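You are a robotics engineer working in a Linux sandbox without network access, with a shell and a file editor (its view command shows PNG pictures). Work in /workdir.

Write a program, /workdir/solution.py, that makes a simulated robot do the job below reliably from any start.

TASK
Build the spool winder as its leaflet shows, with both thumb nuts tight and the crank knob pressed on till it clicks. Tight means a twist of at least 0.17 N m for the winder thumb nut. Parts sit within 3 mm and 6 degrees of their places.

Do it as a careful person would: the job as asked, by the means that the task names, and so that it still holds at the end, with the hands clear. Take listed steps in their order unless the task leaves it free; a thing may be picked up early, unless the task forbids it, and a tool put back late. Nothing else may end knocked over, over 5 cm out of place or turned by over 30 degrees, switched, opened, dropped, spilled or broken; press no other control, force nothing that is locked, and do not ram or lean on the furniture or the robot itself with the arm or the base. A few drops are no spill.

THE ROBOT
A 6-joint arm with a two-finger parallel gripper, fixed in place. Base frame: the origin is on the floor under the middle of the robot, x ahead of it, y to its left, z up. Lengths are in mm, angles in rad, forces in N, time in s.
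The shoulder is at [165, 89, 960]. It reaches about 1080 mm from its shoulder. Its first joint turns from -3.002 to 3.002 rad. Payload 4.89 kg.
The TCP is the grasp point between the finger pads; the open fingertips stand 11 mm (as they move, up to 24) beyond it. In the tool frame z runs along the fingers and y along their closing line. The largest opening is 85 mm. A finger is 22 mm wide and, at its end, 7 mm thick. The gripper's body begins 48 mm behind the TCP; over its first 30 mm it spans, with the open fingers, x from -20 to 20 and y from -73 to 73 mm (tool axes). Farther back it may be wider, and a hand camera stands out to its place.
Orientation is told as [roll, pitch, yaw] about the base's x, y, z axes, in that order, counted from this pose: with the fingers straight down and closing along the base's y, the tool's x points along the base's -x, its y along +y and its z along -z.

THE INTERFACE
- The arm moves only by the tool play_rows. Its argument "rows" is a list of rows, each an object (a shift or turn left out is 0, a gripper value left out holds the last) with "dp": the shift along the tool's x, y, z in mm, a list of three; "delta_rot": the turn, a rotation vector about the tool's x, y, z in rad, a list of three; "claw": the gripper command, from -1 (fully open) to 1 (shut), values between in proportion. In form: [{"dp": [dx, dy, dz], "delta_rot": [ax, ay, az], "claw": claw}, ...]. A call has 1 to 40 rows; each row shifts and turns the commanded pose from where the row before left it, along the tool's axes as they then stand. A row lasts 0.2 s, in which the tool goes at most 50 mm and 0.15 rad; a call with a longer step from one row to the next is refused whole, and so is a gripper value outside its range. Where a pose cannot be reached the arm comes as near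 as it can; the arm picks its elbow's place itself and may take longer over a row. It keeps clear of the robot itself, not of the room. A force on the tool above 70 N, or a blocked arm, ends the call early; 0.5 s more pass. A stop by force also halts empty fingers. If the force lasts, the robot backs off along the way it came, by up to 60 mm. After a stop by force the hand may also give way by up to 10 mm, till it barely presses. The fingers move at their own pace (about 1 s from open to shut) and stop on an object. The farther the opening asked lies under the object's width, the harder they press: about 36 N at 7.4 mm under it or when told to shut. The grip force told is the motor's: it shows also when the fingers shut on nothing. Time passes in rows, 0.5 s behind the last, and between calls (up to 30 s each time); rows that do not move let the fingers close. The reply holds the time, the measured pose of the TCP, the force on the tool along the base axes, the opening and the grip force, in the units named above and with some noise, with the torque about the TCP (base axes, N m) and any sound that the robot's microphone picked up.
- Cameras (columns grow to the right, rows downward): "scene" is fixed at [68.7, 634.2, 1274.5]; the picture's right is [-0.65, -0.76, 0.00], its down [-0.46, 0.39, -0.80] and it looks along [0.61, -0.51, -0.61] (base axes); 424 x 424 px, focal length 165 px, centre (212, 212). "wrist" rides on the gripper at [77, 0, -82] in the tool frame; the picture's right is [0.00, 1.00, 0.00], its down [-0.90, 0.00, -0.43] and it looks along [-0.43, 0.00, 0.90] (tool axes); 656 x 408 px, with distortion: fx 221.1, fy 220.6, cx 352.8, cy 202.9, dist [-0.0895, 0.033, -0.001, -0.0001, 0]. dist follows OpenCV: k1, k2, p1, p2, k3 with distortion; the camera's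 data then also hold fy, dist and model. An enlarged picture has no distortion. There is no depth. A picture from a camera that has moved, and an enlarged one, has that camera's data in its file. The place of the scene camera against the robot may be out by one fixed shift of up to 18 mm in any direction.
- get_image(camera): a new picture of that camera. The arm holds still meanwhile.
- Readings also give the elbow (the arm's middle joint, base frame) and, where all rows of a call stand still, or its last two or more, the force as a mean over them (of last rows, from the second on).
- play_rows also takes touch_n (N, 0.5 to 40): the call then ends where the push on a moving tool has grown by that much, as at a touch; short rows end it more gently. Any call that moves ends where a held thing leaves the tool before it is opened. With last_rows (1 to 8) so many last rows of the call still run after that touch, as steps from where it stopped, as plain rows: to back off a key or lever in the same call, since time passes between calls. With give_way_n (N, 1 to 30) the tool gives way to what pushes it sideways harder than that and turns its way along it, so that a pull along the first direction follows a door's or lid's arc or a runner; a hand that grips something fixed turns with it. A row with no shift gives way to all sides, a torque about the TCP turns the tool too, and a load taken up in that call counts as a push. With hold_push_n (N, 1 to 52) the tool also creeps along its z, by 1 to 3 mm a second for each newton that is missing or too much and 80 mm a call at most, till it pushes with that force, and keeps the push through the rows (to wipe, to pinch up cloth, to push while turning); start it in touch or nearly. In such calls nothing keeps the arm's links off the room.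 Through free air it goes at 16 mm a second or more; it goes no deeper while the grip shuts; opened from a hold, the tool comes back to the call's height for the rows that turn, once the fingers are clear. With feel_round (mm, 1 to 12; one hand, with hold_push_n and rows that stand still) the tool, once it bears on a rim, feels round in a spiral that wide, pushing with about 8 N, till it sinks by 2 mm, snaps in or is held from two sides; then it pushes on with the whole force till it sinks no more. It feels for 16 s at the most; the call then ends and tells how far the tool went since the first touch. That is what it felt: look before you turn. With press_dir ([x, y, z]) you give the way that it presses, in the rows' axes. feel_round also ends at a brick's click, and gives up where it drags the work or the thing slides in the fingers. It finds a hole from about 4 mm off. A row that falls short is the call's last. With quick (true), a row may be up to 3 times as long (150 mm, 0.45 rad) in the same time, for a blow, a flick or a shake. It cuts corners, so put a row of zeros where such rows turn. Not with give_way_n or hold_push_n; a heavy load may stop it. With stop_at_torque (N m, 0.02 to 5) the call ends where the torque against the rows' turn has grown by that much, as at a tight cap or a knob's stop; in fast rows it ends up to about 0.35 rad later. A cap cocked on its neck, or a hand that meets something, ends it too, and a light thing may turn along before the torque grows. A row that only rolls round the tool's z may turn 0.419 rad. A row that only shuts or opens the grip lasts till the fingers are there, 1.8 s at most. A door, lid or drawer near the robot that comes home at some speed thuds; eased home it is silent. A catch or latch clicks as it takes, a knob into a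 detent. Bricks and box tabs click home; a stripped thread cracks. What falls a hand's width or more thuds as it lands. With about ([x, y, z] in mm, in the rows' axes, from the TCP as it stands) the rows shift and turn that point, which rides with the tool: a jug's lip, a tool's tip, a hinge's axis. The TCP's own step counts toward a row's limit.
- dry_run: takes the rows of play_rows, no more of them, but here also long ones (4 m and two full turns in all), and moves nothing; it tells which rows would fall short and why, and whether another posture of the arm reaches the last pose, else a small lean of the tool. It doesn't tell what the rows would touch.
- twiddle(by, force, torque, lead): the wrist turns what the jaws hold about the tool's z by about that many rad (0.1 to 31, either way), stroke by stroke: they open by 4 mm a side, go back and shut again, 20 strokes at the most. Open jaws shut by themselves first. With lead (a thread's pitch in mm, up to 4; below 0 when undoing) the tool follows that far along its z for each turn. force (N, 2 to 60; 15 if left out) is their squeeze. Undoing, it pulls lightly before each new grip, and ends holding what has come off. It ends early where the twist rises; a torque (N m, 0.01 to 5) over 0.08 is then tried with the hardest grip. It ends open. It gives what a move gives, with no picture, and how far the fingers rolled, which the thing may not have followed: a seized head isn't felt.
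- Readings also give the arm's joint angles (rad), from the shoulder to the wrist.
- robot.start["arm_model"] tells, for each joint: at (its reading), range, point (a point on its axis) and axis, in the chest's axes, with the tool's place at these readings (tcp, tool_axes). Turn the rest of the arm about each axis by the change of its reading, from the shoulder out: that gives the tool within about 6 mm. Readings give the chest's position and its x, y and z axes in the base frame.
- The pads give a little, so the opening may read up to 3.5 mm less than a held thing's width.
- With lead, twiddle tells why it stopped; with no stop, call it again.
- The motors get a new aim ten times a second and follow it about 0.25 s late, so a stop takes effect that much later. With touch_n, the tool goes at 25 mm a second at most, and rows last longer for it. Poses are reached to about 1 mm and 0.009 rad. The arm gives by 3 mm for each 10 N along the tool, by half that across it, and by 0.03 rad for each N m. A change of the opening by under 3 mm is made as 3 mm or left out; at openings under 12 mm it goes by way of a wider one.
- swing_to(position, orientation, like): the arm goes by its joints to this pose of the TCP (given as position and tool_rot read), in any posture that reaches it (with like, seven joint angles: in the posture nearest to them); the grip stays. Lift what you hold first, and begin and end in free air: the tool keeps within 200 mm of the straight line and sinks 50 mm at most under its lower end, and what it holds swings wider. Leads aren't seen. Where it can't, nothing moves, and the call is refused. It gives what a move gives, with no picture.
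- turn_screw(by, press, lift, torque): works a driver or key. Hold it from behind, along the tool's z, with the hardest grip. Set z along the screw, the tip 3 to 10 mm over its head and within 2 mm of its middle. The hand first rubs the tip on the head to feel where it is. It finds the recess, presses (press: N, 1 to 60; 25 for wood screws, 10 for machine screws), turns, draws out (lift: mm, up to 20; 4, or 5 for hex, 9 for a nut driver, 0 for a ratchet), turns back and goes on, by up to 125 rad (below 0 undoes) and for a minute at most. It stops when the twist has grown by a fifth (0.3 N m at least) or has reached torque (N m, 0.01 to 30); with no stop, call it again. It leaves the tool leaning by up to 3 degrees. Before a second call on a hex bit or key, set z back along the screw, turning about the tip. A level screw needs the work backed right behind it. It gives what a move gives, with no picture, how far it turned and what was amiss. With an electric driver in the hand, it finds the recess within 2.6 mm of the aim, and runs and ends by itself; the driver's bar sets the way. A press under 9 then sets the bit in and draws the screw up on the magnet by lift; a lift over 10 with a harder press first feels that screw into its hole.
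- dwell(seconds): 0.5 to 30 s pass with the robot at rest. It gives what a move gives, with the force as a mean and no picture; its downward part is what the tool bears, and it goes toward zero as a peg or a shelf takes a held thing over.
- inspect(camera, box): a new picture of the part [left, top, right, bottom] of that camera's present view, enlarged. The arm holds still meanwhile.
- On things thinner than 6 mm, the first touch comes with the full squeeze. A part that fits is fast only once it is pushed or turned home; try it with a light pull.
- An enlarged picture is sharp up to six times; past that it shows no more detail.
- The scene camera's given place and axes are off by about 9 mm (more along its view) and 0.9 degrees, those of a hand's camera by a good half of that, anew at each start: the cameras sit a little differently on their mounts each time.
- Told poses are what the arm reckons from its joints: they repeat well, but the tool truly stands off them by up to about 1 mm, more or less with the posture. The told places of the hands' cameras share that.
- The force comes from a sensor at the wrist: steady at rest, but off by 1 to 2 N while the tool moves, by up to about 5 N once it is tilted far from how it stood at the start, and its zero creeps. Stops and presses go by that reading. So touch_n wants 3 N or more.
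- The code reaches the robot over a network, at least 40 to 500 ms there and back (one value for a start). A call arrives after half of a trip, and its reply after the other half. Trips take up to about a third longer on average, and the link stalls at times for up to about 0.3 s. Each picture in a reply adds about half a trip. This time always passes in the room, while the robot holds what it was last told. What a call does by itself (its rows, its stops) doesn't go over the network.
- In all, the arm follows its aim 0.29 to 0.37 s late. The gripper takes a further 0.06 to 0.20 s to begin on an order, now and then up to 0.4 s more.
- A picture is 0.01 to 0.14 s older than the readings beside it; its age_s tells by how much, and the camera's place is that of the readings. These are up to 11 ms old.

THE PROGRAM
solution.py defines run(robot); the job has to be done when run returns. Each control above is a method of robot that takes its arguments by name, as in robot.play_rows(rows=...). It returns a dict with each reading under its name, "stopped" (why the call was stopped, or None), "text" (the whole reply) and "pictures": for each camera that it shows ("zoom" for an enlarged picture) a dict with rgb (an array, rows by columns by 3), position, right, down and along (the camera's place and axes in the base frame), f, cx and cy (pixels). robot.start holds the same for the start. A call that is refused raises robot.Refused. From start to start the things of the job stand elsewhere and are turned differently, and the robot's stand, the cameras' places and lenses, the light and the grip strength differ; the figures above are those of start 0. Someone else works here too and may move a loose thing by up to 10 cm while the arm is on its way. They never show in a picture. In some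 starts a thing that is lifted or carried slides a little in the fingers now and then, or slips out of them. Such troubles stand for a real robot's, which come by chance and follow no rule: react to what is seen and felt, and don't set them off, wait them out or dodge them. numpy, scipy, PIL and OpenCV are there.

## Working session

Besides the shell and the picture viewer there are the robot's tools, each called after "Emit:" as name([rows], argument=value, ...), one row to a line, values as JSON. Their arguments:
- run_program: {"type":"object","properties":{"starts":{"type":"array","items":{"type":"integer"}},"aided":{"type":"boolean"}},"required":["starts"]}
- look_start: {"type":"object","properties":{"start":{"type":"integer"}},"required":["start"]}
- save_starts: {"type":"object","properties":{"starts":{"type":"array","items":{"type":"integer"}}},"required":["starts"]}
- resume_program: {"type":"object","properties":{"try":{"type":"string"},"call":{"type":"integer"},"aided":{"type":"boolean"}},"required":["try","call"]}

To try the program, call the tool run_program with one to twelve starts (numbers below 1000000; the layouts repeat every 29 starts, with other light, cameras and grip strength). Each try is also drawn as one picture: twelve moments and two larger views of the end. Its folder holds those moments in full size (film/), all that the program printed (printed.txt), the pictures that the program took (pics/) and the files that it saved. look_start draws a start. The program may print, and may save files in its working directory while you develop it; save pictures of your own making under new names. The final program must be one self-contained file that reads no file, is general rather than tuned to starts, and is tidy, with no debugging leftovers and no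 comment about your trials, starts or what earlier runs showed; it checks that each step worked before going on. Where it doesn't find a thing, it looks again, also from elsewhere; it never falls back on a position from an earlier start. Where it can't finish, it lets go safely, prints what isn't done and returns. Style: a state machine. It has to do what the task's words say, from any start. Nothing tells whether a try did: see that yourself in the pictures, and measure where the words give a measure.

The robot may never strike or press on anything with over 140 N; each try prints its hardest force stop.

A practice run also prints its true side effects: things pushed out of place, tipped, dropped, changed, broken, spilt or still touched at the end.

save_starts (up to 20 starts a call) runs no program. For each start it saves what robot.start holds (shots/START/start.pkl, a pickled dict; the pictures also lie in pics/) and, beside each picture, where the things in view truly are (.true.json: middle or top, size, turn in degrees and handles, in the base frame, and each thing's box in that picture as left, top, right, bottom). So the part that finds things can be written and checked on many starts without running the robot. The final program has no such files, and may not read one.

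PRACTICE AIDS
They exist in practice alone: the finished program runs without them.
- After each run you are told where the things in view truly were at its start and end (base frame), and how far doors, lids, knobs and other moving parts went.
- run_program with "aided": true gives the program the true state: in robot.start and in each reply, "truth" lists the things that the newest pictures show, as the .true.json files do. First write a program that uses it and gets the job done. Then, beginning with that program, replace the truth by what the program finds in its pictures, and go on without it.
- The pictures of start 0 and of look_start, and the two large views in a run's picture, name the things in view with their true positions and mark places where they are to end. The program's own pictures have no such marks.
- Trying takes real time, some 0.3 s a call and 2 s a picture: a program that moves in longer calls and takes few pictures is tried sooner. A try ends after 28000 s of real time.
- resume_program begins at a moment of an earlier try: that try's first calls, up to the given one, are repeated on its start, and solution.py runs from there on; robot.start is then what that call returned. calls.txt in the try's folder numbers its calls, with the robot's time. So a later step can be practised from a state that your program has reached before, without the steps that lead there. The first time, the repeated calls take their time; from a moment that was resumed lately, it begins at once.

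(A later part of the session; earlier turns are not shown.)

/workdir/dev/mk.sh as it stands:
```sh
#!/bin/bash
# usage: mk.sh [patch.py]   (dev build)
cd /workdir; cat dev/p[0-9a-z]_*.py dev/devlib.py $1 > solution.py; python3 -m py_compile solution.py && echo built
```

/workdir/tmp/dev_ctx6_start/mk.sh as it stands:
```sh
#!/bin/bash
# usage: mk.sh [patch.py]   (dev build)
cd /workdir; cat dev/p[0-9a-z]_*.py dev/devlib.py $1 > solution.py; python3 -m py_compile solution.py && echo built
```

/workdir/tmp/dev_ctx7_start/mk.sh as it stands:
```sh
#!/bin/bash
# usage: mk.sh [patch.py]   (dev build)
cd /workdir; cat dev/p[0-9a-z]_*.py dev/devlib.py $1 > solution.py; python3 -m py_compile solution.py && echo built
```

```bash
cd /workdir; dev/mk.sh; cp -r dev tmp/dev_ctx8_start; cat dev/p1_core.py
```

```text
built
"""Builds the spool winder as its leaflet shows.

Lengths are in mm and angles in rad. A pose is a position and a rotation matrix in the base
frame. The kit frame has its origin on the base plate's top, midway between the two studs,
with x along the row of axles, y away from the robot and z up.
"""
from copy import copy
from dataclasses import dataclass
from enum import Enum, auto
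from functools import lru_cache
from itertools import chain, islice, product

import cv2
import numpy as np
from scipy import ndimage
from scipy.optimize import least_squares
from scipy.spatial.transform import Rotation

# ----------------------------------------------------------------------------- geometry

UP = np.array([0.0, 0.0, 1.0])
TOOL_DOWN = np.diag([-1.0, 1.0, -1.0])


def vec(*values):
    return np.array(values, float)


def norm(v):
    return float(np.linalg.norm(v))


def unit(v):
    return v / max(norm(v), 1e-12)


def wrap(angle, period=2 * np.pi):
    return (angle + period / 2) % period - period / 2


def turn(rotvec):
    return cv2.Rodrigues(np.array(rotvec, float))[0]


def rotvec_of(matrix):
    return Rotation.from_matrix(matrix).as_rotvec()


def heading(angle):
    return vec(np.cos(angle), np.sin(angle), 0.0)


def bearing(v):
    return float(np.arctan2(v[1], v[0]))


def angle_between(a, b):
    return float(np.arctan2(norm(np.cross(a, b)), np.dot(a, b)))


def swing_between(a, b):
    """The shortest rotation vector that takes direction a to direction b."""
    normal = np.cross(a, b)
    if norm(normal) < 1e-9:
        normal = np.cross(a, vec(0.6, 0.8, 0.0))
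    return unit(normal) * angle_between(a, b)


def frame_along(axis):
    """A rotation whose z is the given direction."""
    return turn(swing_between(UP, axis))


def tool_rotation(yaw, lean=0.0):
    """Fingers down, the camera looking towards yaw; lean swings the tips that way."""
    return turn(UP * yaw) @ turn([0.0, -lean, 0.0]) @ TOOL_DOWN


@dataclass
class Pose:
    p: np.ndarray
    R: np.ndarray

    def __matmul__(self, other):
        return Pose(self.p + self.R @ other.p, self.R @ other.R)

    def inverse(self):
        return Pose(-self.R.T @ self.p, self.R.T)

    def apply(self, points):
        return np.asarray(points, float) @ self.R.T + self.p

    def shifted(self, by):
        return Pose(self.p + by, self.R)

    def turned(self, rotvec, about):
        R = turn(rotvec)
        return Pose(about + R @ (self.p - about), R @ self.R)

    def spun(self, angle):
        return Pose(self.p, self.R @ turn(UP * angle))

    @property
    def axis(self):
        return self.R[:, 2]

    @property
    def tilt(self):
        return angle_between(self.axis, UP)


class Setback(Exception):
    """A step did not work; the message says what was seen or felt."""


# ----------------------------------------------------------------------------- the arm

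MAX_OPENING = 85.0
CAMERA_IN_TOOL = Pose(vec(77.0, 0.0, -82.0),
                      np.array([[0.0, -0.9028, -0.43], [1.0, 0.0, 0.0], [0.0, -0.43, 0.9028]]))
CAMERA_LEAN = 0.4445


def fingertip(opening):
    """How far the fingertips stand beyond the TCP at this opening."""
    return float(np.sqrt(57.5 ** 2 - (opening / 2 - 5.7) ** 2) - 33.0)


class Kinematics:
    """Reach and wrist limits of the arm, from the model that the robot gives."""

    def __init__(self, start):
        model = start["arm_model"]
        point, side = np.array(model["point"]), np.array(model["axis"][1])

        def in_plane(v):
            return norm(v - side * (v @ side))

        self.origin = np.array(start["chest position"]) + point[0]
        self.upper = in_plane(point[3] - point[1])
        self.fore = in_plane(point[4] - point[3])
        self.fore_offset = (point[4] - point[0]) @ side
        self.offset = (point[5] - point[0]) @ side
        self.link = abs((point[6] - point[5]) @ np.array(model["axis"][5]))
        self.hand = abs((np.array(model["tcp"]) - point[5]) @ np.array(model["axis"][6]))
        self.roll_limit = model["range"][6][1]

    def azimuth(self, point):
        return bearing(point - self.origin)

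    def solve(self, pose):
        """The spare reach, the wrist's roll and balls that enclose the wrist and forearm."""
        wrist = pose.p - self.hand * pose.axis - self.origin
        radius = max(norm(wrist[:2]), self.offset + 1.0)
        out = heading(bearing(wrist) - np.arcsin(self.offset / radius))
        side = np.cross(UP, out)
        link = unit(np.cross(pose.axis, side))
        front = -pose.R[:, 0]
        roll = np.arctan2(np.cross(link, front) @ pose.axis, front @ link)
        knuckle = wrist - self.link * link
        end = knuckle - side * (self.offset - self.fore_offset)
        span = np.hypot(end @ out, end[2])
        spare = min(self.upper + self.fore - 12.0 - span, span - 170.0)
        if abs(pose.axis @ side) > 0.85 or end @ out < 120.0:
            spare = min(spare, -50.0)
        cosine = (self.upper ** 2 + span ** 2 - self.fore ** 2) / (2 * self.upper * span)
        rise = np.arctan2(end[2], end @ out) + np.arccos(np.clip(cosine, -1.0, 1.0))
        elbow = self.upper * (out * np.cos(rise) + UP * np.sin(rise)) + side * self.fore_offset
        balls = [wrist, wrist + 30 * link, knuckle, knuckle - 30 * link, (knuckle + end) / 2,
                 end - side * 30] + [end + (elbow - end) * k for k in (0.0, 0.15, 0.3, 0.45, 0.6)]
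        return spare, float(roll), np.array(balls) + self.origin

    def allows(self, pose, roll_margin=0.15):
        spare, roll, _ = self.solve(pose)
        return spare > 0 and abs(roll) < self.roll_limit - roll_margin


class Arm:
    """Moves the tool in the base frame and keeps track of the commanded pose."""

    def __init__(self, robot):
        self.robot = robot
        self.kin = Kinematics(robot.start)
        self.reply = robot.start
        self.aim = self.pose
        self.clicks = 0

    @property
    def pose(self):
        angles = Rotation.from_euler("xyz", self.reply["tool_rot"])
        return Pose(np.array(self.reply["position"], float), angles.as_matrix() @ TOOL_DOWN)

    @property
    def opening(self):
        return float(self.reply["opening"])

    @property
    def twist(self):
        """The torque on the tool about the vertical, in N m."""
        return float(self.reply["ft_torque"][2])

    def note(self, reply):
        self.reply = reply
        sounds = [line for line in reply["text"].splitlines() if line.startswith("heard")]
        self.clicks += any("snap" in sound or "click" in sound for sound in sounds)

    def line(self, start, goal, step, turn_step=0.12):
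        """Poses along a straight line, without the start."""
        rotvec = rotvec_of(goal.R @ start.R.T)
        count = int(max(1, np.ceil(norm(goal.p - start.p) / step), np.ceil(norm(rotvec) / turn_step)))
        return [Pose(start.p + (goal.p - start.p) * k / count, turn(rotvec * k / count) @ start.R)
                for k in range(1, count + 1)]

    def arc(self, start, goal, step=40.0):
        """Poses round the first joint, turning the wrist the way that its limits allow."""
        def coordinates(pose):
            swing = swing_between(-UP, pose.axis)
            azimuth = self.kin.azimuth(pose.p)
            roll = self.kin.solve(pose)[1]
            yaw = bearing(-(turn(-swing) @ pose.R)[:, 0])
            yaw = azimuth - roll + wrap(yaw - azimuth + roll)
            swing = turn(-UP * azimuth) @ swing
            return vec(azimuth, norm((pose.p - self.kin.origin)[:2]), pose.p[2], yaw, *swing[:2])

        def pose_at(c):
            swing = turn(UP * c[0]) @ vec(c[4], c[5], 0.0)
            place = self.kin.origin * vec(1, 1, 0) + heading(c[0]) * c[1] + UP * c[2]
            return Pose(place, turn(swing) @ tool_rotation(c[3]))

        first, last = coordinates(start), coordinates(goal)
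        count = 1
        while True:
            poses = [pose_at(first + (last - first) * k / count) for k in range(count + 1)]
            longest = max(max(norm(b.p - a.p) / step, norm(rotvec_of(b.R @ a.R.T)) / 0.13)
                          for a, b in zip(poses, poses[1:]))
            if longest <= 1.0:
                return poses[1:-1] + [goal]
            count = max(count + 1, int(count * longest))

    def follow(self, poses, opening=None, rest=0, **options):
        """Plays the poses as rows. Returns why the arm stopped early, or None."""
        poses = list(poses)
        poses += [poses[-1] if poses else self.aim] * rest
        for first in range(0, len(poses), 40):
            chunk = [self.aim] + poses[first:first + 40]
            rows = [{"dp": (a.R.T @ (b.p - a.p)).tolist(), "delta_rot": rotvec_of(a.R.T @ b.R).tolist()}
                    for a, b in zip(chunk, chunk[1:])]
            if opening is not None:
                rows[0]["claw"] = float(np.clip(1 - 2 * opening / MAX_OPENING, -1, 1))
            self.note(self.robot.play_rows(rows=rows, **options))
            self.aim = chunk[-1]
            if self.reply["stopped"]:
                self.aim = self.pose
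                return self.reply["stopped"]
        return None

    def move(self, goal, step=40.0, **options):
        return self.follow(self.line(self.aim, goal, step), **options)

    def settle(self, goal):
        """Goes to a nearby pose in free air, taking up what the measured pose lacks."""
        for _ in range(3):
            self.aim = self.pose
            if np.abs(goal.p - self.aim.p).max() < 0.6 and norm(rotvec_of(goal.R @ self.aim.R.T)) < 0.007:
                break
            stopped = self.follow(self.line(self.aim, goal, 8.0, 0.06), rest=1)
            if stopped:
                raise Setback("the arm stopped while it took aim: " + stopped)
        self.aim = self.pose

    def set_opening(self, opening):
        self.follow([self.aim], opening=opening)

    def twiddle(self, **options):
        """Screws down what stands between the jaws. Returns whether it came to a stop."""
        self.note(self.robot.twiddle(**options))
        self.aim = self.pose
        return bool(self.reply["stopped"])


# ----------------------------------------------------------------------------- pictures

class Picture:
    """An undistorted picture with its camera's pose (x right, y down, z along the view)."""

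    def __init__(self, data, mount_error, gains, opening):
        self.rgb = np.asarray(data["rgb"], np.float32) * np.asarray(gains, np.float32)
        self.smooth = cv2.GaussianBlur(self.rgb, (0, 0), 0.9)
        self.f, self.centre = float(data["f"]), vec(data["cx"], data["cy"])
        axes = np.column_stack([data["right"], data["down"], data["along"]])
        self.told = Pose(np.array(data["position"], float), Rotation.from_matrix(axes).as_matrix())
        self.camera = self.told @ mount_error
        self.size = np.array(self.rgb.shape[1::-1])
        self.tool = self.told @ CAMERA_IN_TOOL.inverse()
        self.blockers = [(finger_shape(opening), self.tool)]

    def project(self, points):
        q = (np.asarray(points, float) - self.camera.p) @ self.camera.R
        return self.centre + self.f * q[..., :2] / np.maximum(q[..., 2:], 1.0) - 0.5

    def rays(self, pixels):
        xy = (np.asarray(pixels, float) + 0.5 - self.centre) / self.f
        return np.concatenate([xy, np.ones_like(xy[..., :1])], -1) @ self.camera.R.T

    def on_level(self, pixels, z):
        rays = self.rays(pixels)
        return self.camera.p + rays * (z - self.camera.p[2]) / np.minimum(rays[..., 2:], -1e-6)

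    def scale_at(self, point):
        """Pixels per mm at this point."""
        return self.f / max((point - self.camera.p) @ self.camera.axis, 1.0)

    def contains(self, pixels, margin=2):
        return np.all((pixels > margin) & (pixels < self.size - 1 - margin), axis=-1)

    def around(self, point, radius):
        """The part of the picture that shows the ball of this radius."""
        middle, half = self.project(point), 1.15 * radius * self.scale_at(point)
        low = np.clip(middle - half, 0, self.size - 8).astype(int)
        high = np.clip(middle + half, low + 8, self.size).astype(int)
        part = copy(self)
        part.smooth, part.centre, part.size = self.smooth[low[1]:high[1], low[0]:high[0]], self.centre - low, high - low
        return part

    def covered(self, solids, margin=0.0):
        """The mask of the pixels that these convex solids, given by their corners, cover."""
        mask = np.zeros(self.size[::-1], np.uint8)
        for corners in solids:
            if ((corners - self.camera.p) @ self.camera.axis).min() > 10.0:
                outline = cv2.convexHull(np.rint(self.project(corners)).astype(np.int32))
                cv2.fillConvexPoly(mask, outline, 1)
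                cv2.polylines(mask, [outline], True, 1, 1 + int(2 * margin * self.scale_at(corners.mean(0))))
        return mask > 0


class Eye:
    """The wrist camera."""

    def __init__(self, robot, arm):
        self.robot, self.arm = robot, arm
        self.lens = robot.start["pictures"]["wrist"]
        self.size = np.array(self.lens["rgb"].shape[1::-1])
        self.mount_error = Pose(np.zeros(3), np.eye(3))
        self.gains = np.ones(3)

    def raw_pixels(self, points, tool):
        camera = tool @ CAMERA_IN_TOOL @ self.mount_error
        q = (np.asarray(points, float) - camera.p) @ camera.R
        xy = np.clip(q[:, :2] / np.maximum(q[:, 2:], 1.0), -1.8, 1.8)
        r2 = (xy ** 2).sum(1, keepdims=True)
        k1, k2 = self.lens["dist"][:2]
        return vec(self.lens["cx"], self.lens["cy"]) + self.lens["f"] * xy * (1 + k1 * r2 + k2 * r2 ** 2)

    def take(self, box):
        reply = self.robot.inspect(camera="wrist", box=[float(b) for b in box])
        return Picture(reply["pictures"]["zoom"], self.mount_error, self.gains, self.arm.opening)

    def frame(self, points):
        """An enlarged picture that holds these points."""
        pixels = np.clip(self.raw_pixels(points, self.arm.pose), 0, self.size)
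        middle = (pixels.min(0) + pixels.max(0)) / 2
        half = np.maximum((pixels.max(0) - pixels.min(0)) / 2, self.size / 12)
        middle = np.clip(middle, half, self.size - half)
        return self.take(np.r_[middle - half, middle + half])

    def close_up(self, point, radius):
        """An enlarged picture of the ball of this radius."""
        across = frame_along(unit(point - self.arm.pose.apply(CAMERA_IN_TOOL.p)))
        ring = [across @ heading(a) for a in np.arange(12) * np.pi / 6]
        return self.frame(point + radius * np.array(ring))

    @staticmethod
    def viewpoint(point, yaw, slant, distance, lean):
        """The tool pose whose camera sees the point from this slant off the vertical."""
        R = tool_rotation(yaw, lean)
        sight = heading(yaw) * np.sin(slant) - UP * np.cos(slant)
        return Pose(point - sight * distance - R @ CAMERA_IN_TOOL.p, R)
```

Emit:
run_program(starts=[3,10,16,17,19,29,30,31,32,33,34,35], aided=true)

```text
start 3: the program ran to its end; ended at 2105 s after 1060 calls; force stops 0; side effects: none; picture: runs/028_start3/film.png
truly, at the start (base frame, mm): steel axle middle [806.0, 171.0, 776.0], turned -45.0 degrees; steel axle middle [836.0, 141.0, 776.0], turned -45.0 degrees; gear spacer middle [640.0, 371.0, 755.0], turned -108.0 degrees; gear spacer middle [879.0, 20.0, 755.0], turned 174.0 degrees; bridge pillar middle [699.0, -151.0, 766.0], turned -129.0 degrees; crank gear middle [380.0, 566.0, 779.0], turned 53.0 degrees; double gear middle [256.0, 498.0, 761.0], turned 110.0 degrees; idler gear middle [494.0, 459.0, 759.0], turned 0.0 degrees; spindle gear middle [308.0, 359.0, 773.0], turned 36.0 degrees; gear bridge middle [497.0, 155.0, 764.0], turned -45.0 degrees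; winder crank middle [702.0, 317.0, 763.0], turned -168.0 degrees; spool hub middle [706.0, -46.0, 780.0], turned 32.0 degrees; guide post middle [925.0, 52.0, 810.0], turned -45.0 degrees; guide roller middle [909.0, 218.0, 748.0], turned -15.0 degrees; winder thumb nut middle [762.0, 277.0, 749.0], turned 131.0 degrees; winder thumb nut middle [420.0, 115.0, 751.0], turned -152.0 degrees
truly, at the end (base frame, mm): steel axle middle [572.0, 256.0, 780.0], turned -31.0 degrees; steel axle middle [613.0, 215.0, 780.0], turned -30.0 degrees; gear spacer middle [612.0, 215.0, 771.0], turned -138.0 degrees; crank gear middle [531.0, 297.0, 795.0], turned 45.0 degrees; double gear middle [572.0, 256.0, 781.0], turned -4.0 degrees; idler gear middle [613.0, 216.0, 787.0], turned -60.0 degrees; spindle gear middle [643.0, 185.0, 801.0], turned -33.0 degrees; gear bridge middle [585.0, 243.0, 804.0], turned -45.0 degrees; winder crank middle [543.0, 285.0, 824.0], turned -45.0 degrees; spool hub middle [643.0, 185.0, 841.0], turned 58.0 degrees; guide post middle [622.0, 288.0, 812.0], turned -154.0 degrees; guide roller middle [622.0, 288.0, 860.0], turned 1.0 degrees; winder thumb nut middle [489.0, 339.0, 816.0], turned 172.0 degrees; crank knob middle [557.0, 271.0, 836.0], turned 25.0 degrees; winder base middle [595.0, 251.0, 786.0], turned -45.0 degrees; winder kit board middle [566.0, 221.0, 751.0], turned -45.0 degrees
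A thumb nut bears a twist of 0.28 N m.
A thumb nut bears a twist of 0.39 N m.
Setback in FIT: the guide post does not find its way in
Setback in CHECK: the guide post stands 4.2 mm off its seat
Setback in FIT: the arm stopped on its way: stopped in row 14: the held thing left the tool; the commanded pose is now the measured one
Looking for a missing crank knob.
The spool winder is built.
calls 1060 pics 210 clock 2105.4 real 1492

start 10: the program ran to its end; ended at 1913 s after 894 calls; force stops 0; side effects: none; picture: runs/028_start10/film.png
truly, at the start (base frame, mm): steel axle middle [649.0, 641.0, 776.0], turned 0.0 degrees; steel axle middle [691.0, 641.0, 776.0], turned 0.0 degrees; steel axle middle [733.0, 641.0, 776.0], turned 0.0 degrees; gear spacer middle [400.0, 367.0, 755.0], turned -91.0 degrees; gear spacer middle [726.0, 725.0, 746.0], turned -108.0 degrees; crank gear middle [32.0, 618.0, 777.0], turned -6.0 degrees; double gear middle [81.0, 458.0, 765.0], turned 141.0 degrees; idler gear middle [241.0, 636.0, 759.0], turned -71.0 degrees; spindle gear middle [199.0, 419.0, 773.0], turned -67.0 degrees; gear bridge middle [442.0, 411.0, 764.0], turned 0.0 degrees; winder crank middle [635.0, 413.0, 763.0], turned -40.0 degrees; spool hub middle [804.0, 425.0, 780.0], turned 76.0 degrees; guide post middle [817.0, 641.0, 810.0], turned 0.0 degrees; guide roller middle [739.0, 327.0, 753.0], turned 115.0 degrees; winder thumb nut middle [702.0, 491.0, 756.0], turned 169.0 degrees; winder thumb nut middle [620.0, 355.0, 756.0], turned 38.0 degrees
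truly, at the end (base frame, mm): steel axle middle [423.0, 536.0, 780.0], turned 15.0 degrees; steel axle middle [480.0, 536.0, 780.0], turned -1.0 degrees; gear spacer middle [480.0, 536.0, 771.0], turned -138.0 degrees; bridge pillar middle [578.0, 535.0, 782.0], turned -6.0 degrees; crank gear middle [365.0, 536.0, 795.0], turned 1.0 degrees; double gear middle [423.0, 536.0, 781.0], turned 112.0 degrees; idler gear middle [480.0, 536.0, 787.0], turned -112.0 degrees; spindle gear middle [523.0, 536.0, 801.0], turned -73.0 degrees; gear bridge middle [442.0, 536.0, 804.0], turned 0.0 degrees; winder crank middle [382.0, 536.0, 824.0], turned 1.0 degrees; spool hub middle [523.0, 536.0, 841.0], turned 105.0 degrees; guide post middle [436.0, 594.0, 812.0], turned 15.0 degrees; guide roller middle [435.0, 594.0, 860.0], turned 67.0 degrees; winder thumb nut middle [577.0, 535.0, 816.0], turned 108.0 degrees; winder thumb nut middle [305.0, 537.0, 816.0], turned 31.0 degrees; crank knob middle [402.0, 537.0, 836.0], turned -45.0 degrees
A thumb nut bears a twist of 0.26 N m.
A thumb nut bears a twist of 0.26 N m.
Setback in FIT: the arm stopped on its way: stopped in row 1: the held thing left the tool; the commanded pose is now the measured one
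Setback in PICK: the crank knob is no longer where it was measured
Setback in PICK: the crank knob is no longer where it was measured
The spool winder is built.
calls 894 pics 202 clock 1913.0 real 1470

start 16: the program ran to its end; ended at 2103 s after 923 calls; force stops 0; side effects: none; picture: runs/028_start16/film.png
truly, at the start (base frame, mm): steel axle middle [841.0, 65.0, 776.0], turned -45.0 degrees; steel axle middle [871.0, 35.0, 776.0], turned -45.0 degrees; steel axle middle [901.0, 6.0, 776.0], turned -45.0 degrees; steel axle middle [931.0, -24.0, 776.0], turned -45.0 degrees; gear spacer middle [665.0, 270.0, 755.0], turned 103.0 degrees; bridge pillar middle [793.0, -160.0, 766.0], turned 126.0 degrees; bridge pillar middle [975.0, 11.0, 749.0], turned -45.0 degrees; crank gear middle [331.0, 432.0, 777.0], turned 25.0 degrees; double gear middle [363.0, 272.0, 765.0], turned 132.0 degrees; idler gear middle [544.0, 343.0, 759.0], turned 71.0 degrees; spindle gear middle [411.0, 202.0, 773.0], turned 47.0 degrees; gear bridge middle [532.0, 49.0, 764.0], turned -45.0 degrees; winder crank middle [685.0, -162.0, 763.0], turned -45.0 degrees; spool hub middle [749.0, -233.0, 780.0], turned -105.0 degrees; guide post middle [960.0, -54.0, 810.0], turned -45.0 degrees; guide roller middle [781.0, -81.0, 757.0], turned -67.0 degrees
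truly, at the end (base frame, mm): steel axle middle [607.0, 151.0, 780.0], turned -40.0 degrees; steel axle middle [648.0, 110.0, 780.0], turned -20.0 degrees; gear spacer middle [648.0, 110.0, 771.0], turned 59.0 degrees; bridge pillar middle [716.0, 41.0, 782.0], turned -108.0 degrees; crank gear middle [567.0, 192.0, 795.0], turned -132.0 degrees; double gear middle [607.0, 150.0, 781.0], turned 108.0 degrees; idler gear middle [648.0, 111.0, 787.0], turned 57.0 degrees; spindle gear middle [677.0, 79.0, 801.0], turned 1.0 degrees; gear bridge middle [621.0, 137.0, 804.0], turned -45.0 degrees; winder crank middle [579.0, 180.0, 824.0], turned -42.0 degrees; spool hub middle [678.0, 79.0, 841.0], turned 179.0 degrees; guide post middle [657.0, 183.0, 812.0], turned -30.0 degrees; guide roller middle [657.0, 183.0, 860.0], turned -111.0 degrees; winder thumb nut middle [525.0, 234.0, 816.0], turned -116.0 degrees; winder thumb nut middle [717.0, 41.0, 816.0], turned 10.0 degrees; crank knob middle [594.0, 167.0, 836.0], turned -59.0 degrees
Setback in PICK: the pillar is no longer where it was measured
Looking for a missing pillar.
A thumb nut bears a twist of 0.31 N m.
A thumb nut bears a twist of 0.26 N m.
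The spool winder is built.
calls 923 pics 220 clock 2102.7 real 1413

start 17: the program ran to its end; ended at 1776 s after 858 calls; force stops 0; side effects: none; picture: runs/028_start17/film.png
truly, at the start (base frame, mm): steel axle middle [871.0, 177.0, 776.0], turned -45.0 degrees; steel axle middle [901.0, 147.0, 776.0], turned -45.0 degrees; steel axle middle [931.0, 117.0, 776.0], turned -45.0 degrees; gear spacer middle [735.0, 84.0, 755.0], turned 47.0 degrees; gear spacer middle [548.0, 84.0, 755.0], turned -136.0 degrees; bridge pillar middle [960.0, 270.0, 757.0], turned -61.0 degrees; bridge pillar middle [834.0, 328.0, 757.0], turned -20.0 degrees; crank gear middle [420.0, 581.0, 779.0], turned 114.0 degrees; double gear middle [301.0, 506.0, 765.0], turned -79.0 degrees; idler gear middle [385.0, 366.0, 759.0], turned 105.0 degrees; spindle gear middle [457.0, 438.0, 773.0], turned 128.0 degrees; gear bridge middle [532.0, 190.0, 764.0], turned -45.0 degrees; winder crank middle [725.0, 365.0, 763.0], turned 105.0 degrees; spool hub middle [643.0, 6.0, 780.0], turned 46.0 degrees; guide post middle [960.0, 88.0, 810.0], turned -45.0 degrees; guide roller middle [954.0, 156.0, 753.0], turned -14.0 degrees
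truly, at the end (base frame, mm): steel axle middle [608.0, 292.0, 780.0], turned -32.0 degrees; steel axle middle [648.0, 252.0, 780.0], turned -34.0 degrees; gear spacer middle [678.0, 222.0, 771.0], turned 178.0 degrees; crank gear middle [567.0, 333.0, 795.0], turned 49.0 degrees; double gear middle [608.0, 292.0, 781.0], turned -103.0 degrees; idler gear middle [649.0, 252.0, 787.0], turned 58.0 degrees; spindle gear middle [678.0, 221.0, 801.0], turned 77.0 degrees; gear bridge middle [621.0, 278.0, 804.0], turned -45.0 degrees; winder crank middle [579.0, 322.0, 824.0], turned -41.0 degrees; spool hub middle [678.0, 221.0, 841.0], turned 75.0 degrees; guide post middle [658.0, 324.0, 812.0], turned -30.0 degrees; guide roller middle [657.0, 324.0, 860.0], turned -43.0 degrees; winder thumb nut middle [525.0, 375.0, 816.0], turned 56.0 degrees; winder thumb nut middle [717.0, 183.0, 816.0], turned -16.0 degrees; crank knob middle [595.0, 308.0, 836.0], turned 63.0 degrees; winder base middle [631.0, 288.0, 786.0], turned -45.0 degrees
Setback in PICK: the pillar is no longer where it was measured
Looking for a missing pillar.
A thumb nut bears a twist of 0.29 N m.
A thumb nut bears a twist of 0.26 N m.
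The spool winder is built.
calls 858 pics 205 clock 1775.5 real 1367

start 19: the program ran to its end; ended at 1885 s after 802 calls; force stops 0; side effects: none; picture: runs/028_start19/film.png
truly, at the start (base frame, mm): steel axle middle [549.0, 691.0, 776.0], turned 0.0 degrees; steel axle middle [591.0, 691.0, 776.0], turned 0.0 degrees; steel axle middle [633.0, 691.0, 776.0], turned 0.0 degrees; steel axle middle [675.0, 691.0, 776.0], turned 0.0 degrees; gear spacer middle [537.0, 568.0, 755.0], turned -131.0 degrees; gear spacer middle [538.0, 790.0, 746.0], turned -81.0 degrees; bridge pillar middle [586.0, 834.0, 757.0], turned -53.0 degrees; bridge pillar middle [737.0, 489.0, 766.0], turned 5.0 degrees; crank gear middle [28.0, 670.0, 779.0], turned 18.0 degrees; double gear middle [-16.0, 505.0, 765.0], turned -17.0 degrees; idler gear middle [143.0, 692.0, 759.0], turned 145.0 degrees; spindle gear middle [147.0, 412.0, 773.0], turned -109.0 degrees; gear bridge middle [342.0, 461.0, 764.0], turned 0.0 degrees; winder crank middle [415.0, 720.0, 763.0], turned -116.0 degrees; spool hub middle [698.0, 414.0, 780.0], turned 124.0 degrees; guide post middle [717.0, 691.0, 810.0], turned 0.0 degrees
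truly, at the end (base frame, mm): steel axle middle [324.0, 586.0, 780.0], turned 8.0 degrees; steel axle middle [381.0, 585.0, 780.0], turned 12.0 degrees; gear spacer middle [381.0, 586.0, 771.0], turned -69.0 degrees; bridge pillar middle [478.0, 585.0, 782.0], turned 21.0 degrees; crank gear middle [267.0, 586.0, 795.0], turned 1.0 degrees; double gear middle [324.0, 586.0, 781.0], turned -32.0 degrees; idler gear middle [381.0, 585.0, 787.0], turned 76.0 degrees; spindle gear middle [424.0, 585.0, 801.0], turned -126.0 degrees; gear bridge middle [342.0, 585.0, 804.0], turned 0.0 degrees; winder crank middle [283.0, 586.0, 824.0], turned 0.0 degrees; spool hub middle [424.0, 585.0, 841.0], turned -128.0 degrees; guide post middle [337.0, 644.0, 812.0], turned 15.0 degrees; guide roller middle [336.0, 643.0, 860.0], turned 51.0 degrees; winder thumb nut middle [207.0, 586.0, 816.0], turned -34.0 degrees; winder thumb nut middle [479.0, 586.0, 816.0], turned -42.0 degrees; crank knob middle [304.0, 586.0, 836.0], turned -168.0 degrees
Setback in FIT: the arm stopped on its way: stopped in row 12: the held thing left the tool; the commanded pose is now the measured one
Looking for a missing axle.
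A thumb nut bears a twist of 0.26 N m.
A thumb nut bears a twist of 0.27 N m.
Setback in FIT: the arm stopped on its way: stopped in row 5: the held thing left the tool; the commanded pose is now the measured one
Looking for a missing crank knob.
The spool winder is built.
calls 802 pics 198 clock 1884.4 real 1299

start 29: the program ran to its end; ended at 2114 s after 906 calls; force stops 0; side effects: none; picture: runs/028_start29/film.png
truly, at the start (base frame, mm): steel axle middle [806.0, 100.0, 776.0], turned -45.0 degrees; gear spacer middle [730.0, 66.0, 755.0], turned 128.0 degrees; gear spacer middle [675.0, -187.0, 755.0], turned -155.0 degrees; bridge pillar middle [795.0, -40.0, 766.0], turned 31.0 degrees; crank gear middle [396.0, 454.0, 779.0], turned -45.0 degrees; double gear middle [281.0, 394.0, 765.0], turned 85.0 degrees; idler gear middle [438.0, 300.0, 759.0], turned 57.0 degrees; spindle gear middle [323.0, 211.0, 773.0], turned -117.0 degrees; gear bridge middle [497.0, 84.0, 764.0], turned -45.0 degrees; winder crank middle [633.0, -98.0, 763.0], turned 34.0 degrees; spool hub middle [742.0, -147.0, 780.0], turned -45.0 degrees; guide post middle [925.0, -18.0, 810.0], turned -45.0 degrees; guide roller middle [817.0, -110.0, 757.0], turned -25.0 degrees; winder thumb nut middle [721.0, -62.0, 756.0], turned -154.0 degrees; winder thumb nut middle [852.0, -73.0, 756.0], turned -9.0 degrees
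truly, at the end (base frame, mm): steel axle middle [572.0, 186.0, 780.0], turned -45.0 degrees; steel axle middle [613.0, 146.0, 780.0], turned -45.0 degrees; gear spacer middle [613.0, 146.0, 771.0], turned 158.0 degrees; bridge pillar middle [682.0, 77.0, 782.0], turned -120.0 degrees; crank gear middle [532.0, 227.0, 795.0], turned -43.0 degrees; double gear middle [573.0, 186.0, 781.0], turned 42.0 degrees; idler gear middle [613.0, 146.0, 787.0], turned 13.0 degrees; spindle gear middle [644.0, 115.0, 801.0], turned -125.0 degrees; gear bridge middle [586.0, 172.0, 804.0], turned -45.0 degrees; winder crank middle [544.0, 216.0, 824.0], turned -42.0 degrees; spool hub middle [644.0, 115.0, 841.0], turned -35.0 degrees; guide post middle [622.0, 219.0, 812.0], turned 117.0 degrees; guide roller middle [622.0, 218.0, 860.0], turned -11.0 degrees; winder thumb nut middle [489.0, 269.0, 816.0], turned -157.0 degrees; winder thumb nut middle [682.0, 77.0, 816.0], turned -26.0 degrees; crank knob middle [560.0, 202.0, 836.0], turned 100.0 degrees
Setback in FIT: the arm stopped on its way: stopped in row 6: the held thing left the tool; the commanded pose is now the measured one
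Looking for a missing axle.
Looking for a missing axle.
Looking for a missing axle.
Looking for a missing axle.
A thumb nut bears a twist of 0.27 N m.
A thumb nut bears a twist of 0.29 N m.
The spool winder is built.
calls 906 pics 242 clock 2113.5 real 1456

start 30: the program ran to its end; ended at 2051 s after 776 calls; force stops 0; side effects: none; picture: runs/028_start30/film.png
truly, at the start (base frame, mm): steel axle middle [841.0, 136.0, 776.0], turned -45.0 degrees; steel axle middle [871.0, 106.0, 776.0], turned -45.0 degrees; steel axle middle [901.0, 76.0, 776.0], turned -45.0 degrees; steel axle middle [931.0, 47.0, 776.0], turned -45.0 degrees; gear spacer middle [754.0, 313.0, 746.0], turned -117.0 degrees; gear spacer middle [998.0, 180.0, 746.0], turned 37.0 degrees; bridge pillar middle [625.0, -72.0, 766.0], turned 62.0 degrees; crank gear middle [408.0, 499.0, 779.0], turned -55.0 degrees; double gear middle [263.0, 457.0, 756.0], turned -52.0 degrees; idler gear middle [546.0, 430.0, 759.0], turned -24.0 degrees; spindle gear middle [317.0, 305.0, 773.0], turned 132.0 degrees; gear bridge middle [532.0, 119.0, 764.0], turned -45.0 degrees; winder crank middle [830.0, 69.0, 763.0], turned 18.0 degrees; spool hub middle [824.0, -95.0, 780.0], turned 6.0 degrees; guide post middle [960.0, 17.0, 810.0], turned -45.0 degrees; guide roller middle [714.0, -160.0, 757.0], turned 60.0 degrees
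truly, at the end (base frame, mm): steel axle middle [608.0, 221.0, 780.0], turned -22.0 degrees; steel axle middle [648.0, 180.0, 780.0], turned -45.0 degrees; gear spacer middle [649.0, 180.0, 771.0], turned -147.0 degrees; crank gear middle [567.0, 262.0, 795.0], turned -45.0 degrees; double gear middle [607.0, 220.0, 781.0], turned -79.0 degrees; idler gear middle [648.0, 180.0, 787.0], turned -86.0 degrees; spindle gear middle [679.0, 150.0, 801.0], turned 74.0 degrees; gear bridge middle [621.0, 207.0, 804.0], turned -45.0 degrees; winder crank middle [579.0, 250.0, 824.0], turned -45.0 degrees; spool hub middle [679.0, 150.0, 841.0], turned 72.0 degrees; guide post middle [658.0, 252.0, 812.0], turned -15.0 degrees; guide roller middle [657.0, 252.0, 860.0], turned 106.0 degrees; winder thumb nut middle [525.0, 304.0, 816.0], turned -4.0 degrees; winder thumb nut middle [717.0, 111.0, 816.0], turned -170.0 degrees; crank knob middle [594.0, 236.0, 836.0], turned -50.0 degrees; winder base middle [631.0, 216.0, 786.0], turned -45.0 degrees
Setback in PICK: the spacer is no longer where it was measured
Looking for a missing spacer.
A thumb nut bears a twist of 0.26 N m.
A thumb nut bears a twist of 0.26 N m.
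The spool winder is built.
calls 776 pics 195 clock 2051.2 real 1347

start 31: the program ran to its end; ended at 1641 s after 780 calls; force stops 0; side effects: none; picture: runs/028_start31/film.png
truly, at the start (base frame, mm): steel axle middle [931.0, -24.0, 776.0], turned -45.0 degrees; gear spacer middle [888.0, -31.0, 755.0], turned -58.0 degrees; crank gear middle [406.0, 468.0, 779.0], turned 71.0 degrees; double gear middle [308.0, 380.0, 765.0], turned 114.0 degrees; idler gear middle [551.0, 339.0, 759.0], turned -137.0 degrees; spindle gear middle [322.0, 221.0, 773.0], turned -160.0 degrees; gear bridge middle [532.0, 49.0, 764.0], turned -45.0 degrees; winder crank middle [656.0, -132.0, 763.0], turned -45.0 degrees; spool hub middle [757.0, -124.0, 780.0], turned -141.0 degrees; guide post middle [960.0, -54.0, 810.0], turned -45.0 degrees; guide roller middle [699.0, -185.0, 757.0], turned 137.0 degrees; winder thumb nut middle [760.0, 175.0, 756.0], turned 91.0 degrees; winder thumb nut middle [728.0, -232.0, 756.0], turned -84.0 degrees; crank knob middle [595.0, -97.0, 759.0], turned 120.0 degrees; winder kit board middle [601.0, 115.0, 751.0], turned -45.0 degrees
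truly, at the end (base frame, mm): steel axle middle [607.0, 151.0, 780.0], turned -37.0 degrees; steel axle middle [647.0, 110.0, 780.0], turned -31.0 degrees; gear spacer middle [647.0, 110.0, 771.0], turned -113.0 degrees; bridge pillar middle [715.0, 41.0, 782.0], turned 79.0 degrees; crank gear middle [566.0, 191.0, 795.0], turned 48.0 degrees; double gear middle [607.0, 151.0, 781.0], turned 81.0 degrees; idler gear middle [647.0, 110.0, 787.0], turned 174.0 degrees; spindle gear middle [678.0, 80.0, 801.0], turned 174.0 degrees; gear bridge middle [621.0, 137.0, 804.0], turned -45.0 degrees; winder crank middle [578.0, 180.0, 824.0], turned -42.0 degrees; spool hub middle [678.0, 79.0, 841.0], turned 172.0 degrees; guide post middle [657.0, 183.0, 812.0], turned -30.0 degrees; guide roller middle [657.0, 183.0, 860.0], turned 167.0 degrees; winder thumb nut middle [524.0, 234.0, 816.0], turned 79.0 degrees; winder thumb nut middle [716.0, 41.0, 816.0], turned -102.0 degrees; crank knob middle [594.0, 166.0, 836.0], turned -168.0 degrees
A thumb nut bears a twist of 0.26 N m.
A thumb nut bears a twist of 0.26 N m.
The spool winder is built.
calls 780 pics 183 clock 1640.9 real 1226

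start 32: the program ran to its end; ended at 1982 s after 822 calls; force stops 0; side effects: none; picture: runs/028_start32/film.png
truly, at the start (base frame, mm): steel axle middle [865.0, 112.0, 776.0], turned -45.0 degrees; steel axle middle [895.0, 82.0, 776.0], turned -45.0 degrees; gear spacer middle [640.0, 371.0, 755.0], turned -108.0 degrees; gear spacer middle [879.0, 20.0, 755.0], turned 174.0 degrees; bridge pillar middle [968.0, 89.0, 749.0], turned 135.0 degrees; bridge pillar middle [699.0, -151.0, 766.0], turned -129.0 degrees; crank gear middle [380.0, 566.0, 779.0], turned 53.0 degrees; double gear middle [256.0, 498.0, 761.0], turned 110.0 degrees; idler gear middle [494.0, 459.0, 759.0], turned 0.0 degrees; spindle gear middle [308.0, 359.0, 773.0], turned 36.0 degrees; gear bridge middle [497.0, 155.0, 764.0], turned -45.0 degrees; winder crank middle [702.0, 317.0, 763.0], turned -168.0 degrees; spool hub middle [706.0, -46.0, 780.0], turned 32.0 degrees; guide post middle [925.0, 52.0, 810.0], turned -45.0 degrees; winder thumb nut middle [762.0, 277.0, 749.0], turned 131.0 degrees; winder thumb nut middle [420.0, 115.0, 751.0], turned -152.0 degrees
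truly, at the end (base frame, mm): steel axle middle [573.0, 257.0, 780.0], turned -30.0 degrees; steel axle middle [613.0, 216.0, 780.0], turned -32.0 degrees; gear spacer middle [613.0, 216.0, 771.0], turned -138.0 degrees; crank gear middle [532.0, 298.0, 795.0], turned 46.0 degrees; double gear middle [572.0, 256.0, 781.0], turned -7.0 degrees; idler gear middle [613.0, 216.0, 787.0], turned -63.0 degrees; spindle gear middle [643.0, 186.0, 801.0], turned 0.0 degrees; gear bridge middle [586.0, 243.0, 804.0], turned -45.0 degrees; winder crank middle [544.0, 286.0, 824.0], turned -44.0 degrees; spool hub middle [644.0, 186.0, 841.0], turned 90.0 degrees; guide post middle [623.0, 288.0, 812.0], turned -153.0 degrees; guide roller middle [622.0, 288.0, 860.0], turned 0.0 degrees; winder thumb nut middle [490.0, 340.0, 816.0], turned 170.0 degrees; crank knob middle [559.0, 272.0, 836.0], turned 104.0 degrees; winder base middle [596.0, 252.0, 786.0], turned -45.0 degrees; winder kit board middle [566.0, 221.0, 751.0], turned -45.0 degrees
A thumb nut bears a twist of 0.26 N m.
A thumb nut bears a twist of 0.26 N m.
Looking for a missing spool hub.
The spool winder is built.
calls 822 pics 197 clock 1981.6 real 1455

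start 33: the program ran to its end; ended at 2090 s after 873 calls; force stops 0; side effects: none; picture: runs/028_start33/film.png
truly, at the start (base frame, mm): steel axle middle [549.0, 691.0, 776.0], turned 0.0 degrees; steel axle middle [591.0, 691.0, 776.0], turned 0.0 degrees; steel axle middle [633.0, 691.0, 776.0], turned 0.0 degrees; steel axle middle [675.0, 691.0, 776.0], turned 0.0 degrees; gear spacer middle [391.0, 684.0, 755.0], turned 49.0 degrees; gear spacer middle [514.0, 389.0, 755.0], turned -155.0 degrees; bridge pillar middle [695.0, 743.0, 749.0], turned -1.0 degrees; bridge pillar middle [723.0, 556.0, 766.0], turned 69.0 degrees; crank gear middle [-6.0, 632.0, 779.0], turned 18.0 degrees; double gear middle [44.0, 502.0, 765.0], turned 0.0 degrees; idler gear middle [96.0, 685.0, 759.0], turned -145.0 degrees; spindle gear middle [-42.0, 466.0, 773.0], turned 90.0 degrees; gear bridge middle [342.0, 461.0, 764.0], turned 0.0 degrees; winder crank middle [602.0, 478.0, 763.0], turned -79.0 degrees; spool hub middle [608.0, 567.0, 780.0], turned 2.0 degrees; guide post middle [717.0, 691.0, 810.0], turned 0.0 degrees
truly, at the end (base frame, mm): steel axle middle [323.0, 586.0, 780.0], turned 12.0 degrees; steel axle middle [381.0, 586.0, 780.0], turned -2.0 degrees; gear spacer middle [381.0, 586.0, 771.0], turned 18.0 degrees; bridge pillar middle [478.0, 586.0, 782.0], turned 84.0 degrees; crank gear middle [267.0, 587.0, 795.0], turned 1.0 degrees; double gear middle [324.0, 586.0, 781.0], turned -6.0 degrees; idler gear middle [381.0, 586.0, 787.0], turned -170.0 degrees; spindle gear middle [424.0, 586.0, 801.0], turned 45.0 degrees; gear bridge middle [343.0, 586.0, 804.0], turned 0.0 degrees; winder crank middle [283.0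, 587.0, 824.0], turned 1.0 degrees; spool hub middle [424.0, 587.0, 841.0], turned 47.0 degrees; guide post middle [337.0, 644.0, 812.0], turned -63.0 degrees; guide roller middle [337.0, 644.0, 860.0], turned 115.0 degrees; winder thumb nut middle [206.0, 586.0, 816.0], turned -68.0 degrees; winder thumb nut middle [478.0, 586.0, 816.0], turned -12.0 degrees; crank knob middle [304.0, 588.0, 836.0], turned -161.0 degrees
Setback in PICK: the pillar is no longer where it was measured
Setback in PICK: the pillar is no longer where it was measured
Setback in PICK: the pillar is no longer where it was measured
A thumb nut bears a twist of 0.26 N m.
A thumb nut bears a twist of 0.26 N m.
Setback in PICK: the guide post is no longer where it was measured
The spool winder is built.
calls 873 pics 208 clock 2089.6 real 1465

start 34: the program ran to its end; ended at 2136 s after 928 calls; force stops 0; side effects: none; picture: runs/028_start34/film.png
truly, at the start (base frame, mm): steel axle middle [912.0, 136.0, 776.0], turned -45.0 degrees; gear spacer middle [956.0, 182.0, 746.0], turned 2.0 degrees; gear spacer middle [740.0, -109.0, 755.0], turned -179.0 degrees; crank gear middle [473.0, 514.0, 779.0], turned 18.0 degrees; double gear middle [351.0, 416.0, 765.0], turned -134.0 degrees; idler gear middle [462.0, 332.0, 759.0], turned -103.0 degrees; spindle gear middle [535.0, 365.0, 773.0], turned 40.0 degrees; gear bridge middle [603.0, 119.0, 764.0], turned -45.0 degrees; winder crank middle [797.0, -27.0, 763.0], turned 56.0 degrees; spool hub middle [849.0, -112.0, 780.0], turned -45.0 degrees; guide post middle [1031.0, 17.0, 810.0], turned -45.0 degrees; guide roller middle [619.0, -14.0, 753.0], turned -90.0 degrees; winder thumb nut middle [868.0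, 242.0, 749.0], turned 9.0 degrees; crank knob middle [969.0, -23.0, 759.0], turned 173.0 degrees
truly, at the end (base frame, mm): steel axle middle [678.0, 221.0, 780.0], turned -33.0 degrees; steel axle middle [718.0, 180.0, 780.0], turned -34.0 degrees; gear spacer middle [719.0, 180.0, 771.0], turned 2.0 degrees; bridge pillar middle [787.0, 111.0, 782.0], turned -162.0 degrees; crank gear middle [637.0, 262.0, 795.0], turned -45.0 degrees; double gear middle [678.0, 221.0, 781.0], turned -161.0 degrees; idler gear middle [719.0, 181.0, 787.0], turned -155.0 degrees; spindle gear middle [749.0, 150.0, 801.0], turned 11.0 degrees; gear bridge middle [691.0, 207.0, 804.0], turned -45.0 degrees; winder crank middle [649.0, 250.0, 824.0], turned -45.0 degrees; spool hub middle [749.0, 151.0, 841.0], turned 11.0 degrees; guide post middle [728.0, 253.0, 812.0], turned -30.0 degrees; guide roller middle [727.0, 253.0, 860.0], turned -123.0 degrees; winder thumb nut middle [595.0, 304.0, 816.0], turned -55.0 degrees; winder thumb nut middle [787.0, 112.0, 816.0], turned -124.0 degrees; crank knob middle [664.0, 236.0, 836.0], turned 76.0 degrees
Setback in PICK: the spindle gear is no longer where it was measured
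Looking for a missing spindle gear.
A thumb nut bears a twist of 0.26 N m.
A thumb nut bears a twist of 0.23 N m.
The spool winder is built.
calls 928 pics 199 clock 2135.9 real 1574

start 35: the program ran to its end; ended at 2036 s after 818 calls; force stops 0; side effects: none; picture: runs/028_start35/film.png
truly, at the start (base frame, mm): steel axle middle [877.0, 30.0, 776.0], turned -45.0 degrees; steel axle middle [907.0, 0.0, 776.0], turned -45.0 degrees; steel axle middle [936.0, -30.0, 776.0], turned -45.0 degrees; gear spacer middle [824.0, 175.0, 746.0], turned 100.0 degrees; gear spacer middle [824.0, -289.0, 755.0], turned 140.0 degrees; bridge pillar middle [1012.0, 39.0, 757.0], turned -1.0 degrees; bridge pillar middle [1076.0, -44.0, 757.0], turned 168.0 degrees; crank gear middle [407.0, 464.0, 774.0], turned 44.0 degrees; double gear middle [401.0, 279.0, 765.0], turned -57.0 degrees; idler gear middle [429.0, 161.0, 759.0], turned 157.0 degrees; spindle gear middle [507.0, 390.0, 773.0], turned 166.0 degrees; gear bridge middle [568.0, 13.0, 764.0], turned -45.0 degrees; winder crank middle [733.0, -163.0, 763.0], turned 138.0 degrees; spool hub middle [946.0, 140.0, 771.0], turned -24.0 degrees; guide post middle [996.0, -89.0, 810.0], turned -45.0 degrees; guide roller middle [792.0, -187.0, 757.0], turned -131.0 degrees
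truly, at the end (base frame, mm): gear spacer middle [683.0, 74.0, 771.0], turned 84.0 degrees; gear spacer middle [713.0, 44.0, 771.0], turned -150.0 degrees; bridge pillar middle [560.0, 198.0, 782.0], turned -1.0 degrees; bridge pillar middle [752.0, 5.0, 782.0], turned 138.0 degrees; crank gear middle [602.0, 156.0, 795.0], turned 26.0 degrees; double gear middle [643.0, 116.0, 781.0], turned -14.0 degrees; idler gear middle [682.0, 74.0, 787.0], turned 24.0 degrees; spindle gear middle [713.0, 45.0, 801.0], turned -139.0 degrees; gear bridge middle [656.0, 102.0, 804.0], turned -45.0 degrees; winder crank middle [609.0, 141.0, 824.0], turned -64.0 degrees; spool hub middle [713.0, 45.0, 841.0], turned -50.0 degrees; guide post middle [783.0, 99.0, 757.0], turned -123.0 degrees; guide roller middle [792.0, -187.0, 757.0], turned -131.0 degrees; winder thumb nut middle [560.0, 198.0, 816.0], turned 61.0 degrees; winder thumb nut middle [752.0, 5.0, 816.0], turned -162.0 degrees; crank knob middle [841.0, -192.0, 759.0], turned 144.0 degrees
Setback in FIT: the arm stopped on its way: stopped in row 11: the held thing left the tool; the commanded pose is now the measured one
Looking for a missing axle.
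A thumb nut bears a twist of 0.28 N m.
A thumb nut bears a twist of 0.28 N m.
Setback in FIT: the arm stopped on its way: stopped in row 6: the held thing left the tool; the commanded pose is now the measured one
Looking for a missing spool hub.
Setback in FIT: the hub does not sink onto its square
Setback in FIT: the arm stopped on its way: stopped in row 14: the held thing left the tool; the commanded pose is now the measured one
Looking for a missing guide post.
Setback in SHIFT: the hand has no room to take or fit the guide post
Setback in SHIFT: the hand has no room to take or fit the guide post
Looking for a missing guide post.
Setback in SHIFT: the hand has no room to take or fit the guide post
Setback in SHIFT: the hand has no room to take or fit the guide post
Setback in SHIFT: the hand has no room to take or fit the guide post
Looking for a missing guide post.
Setback in SHIFT: the hand has no room to take or fit the guide post
Setback in SHIFT: the hand has no room to take or fit the guide post
Not done: guide post, crank knob, guide roller
calls 818 pics 215 clock 2035.8 real 1452
```

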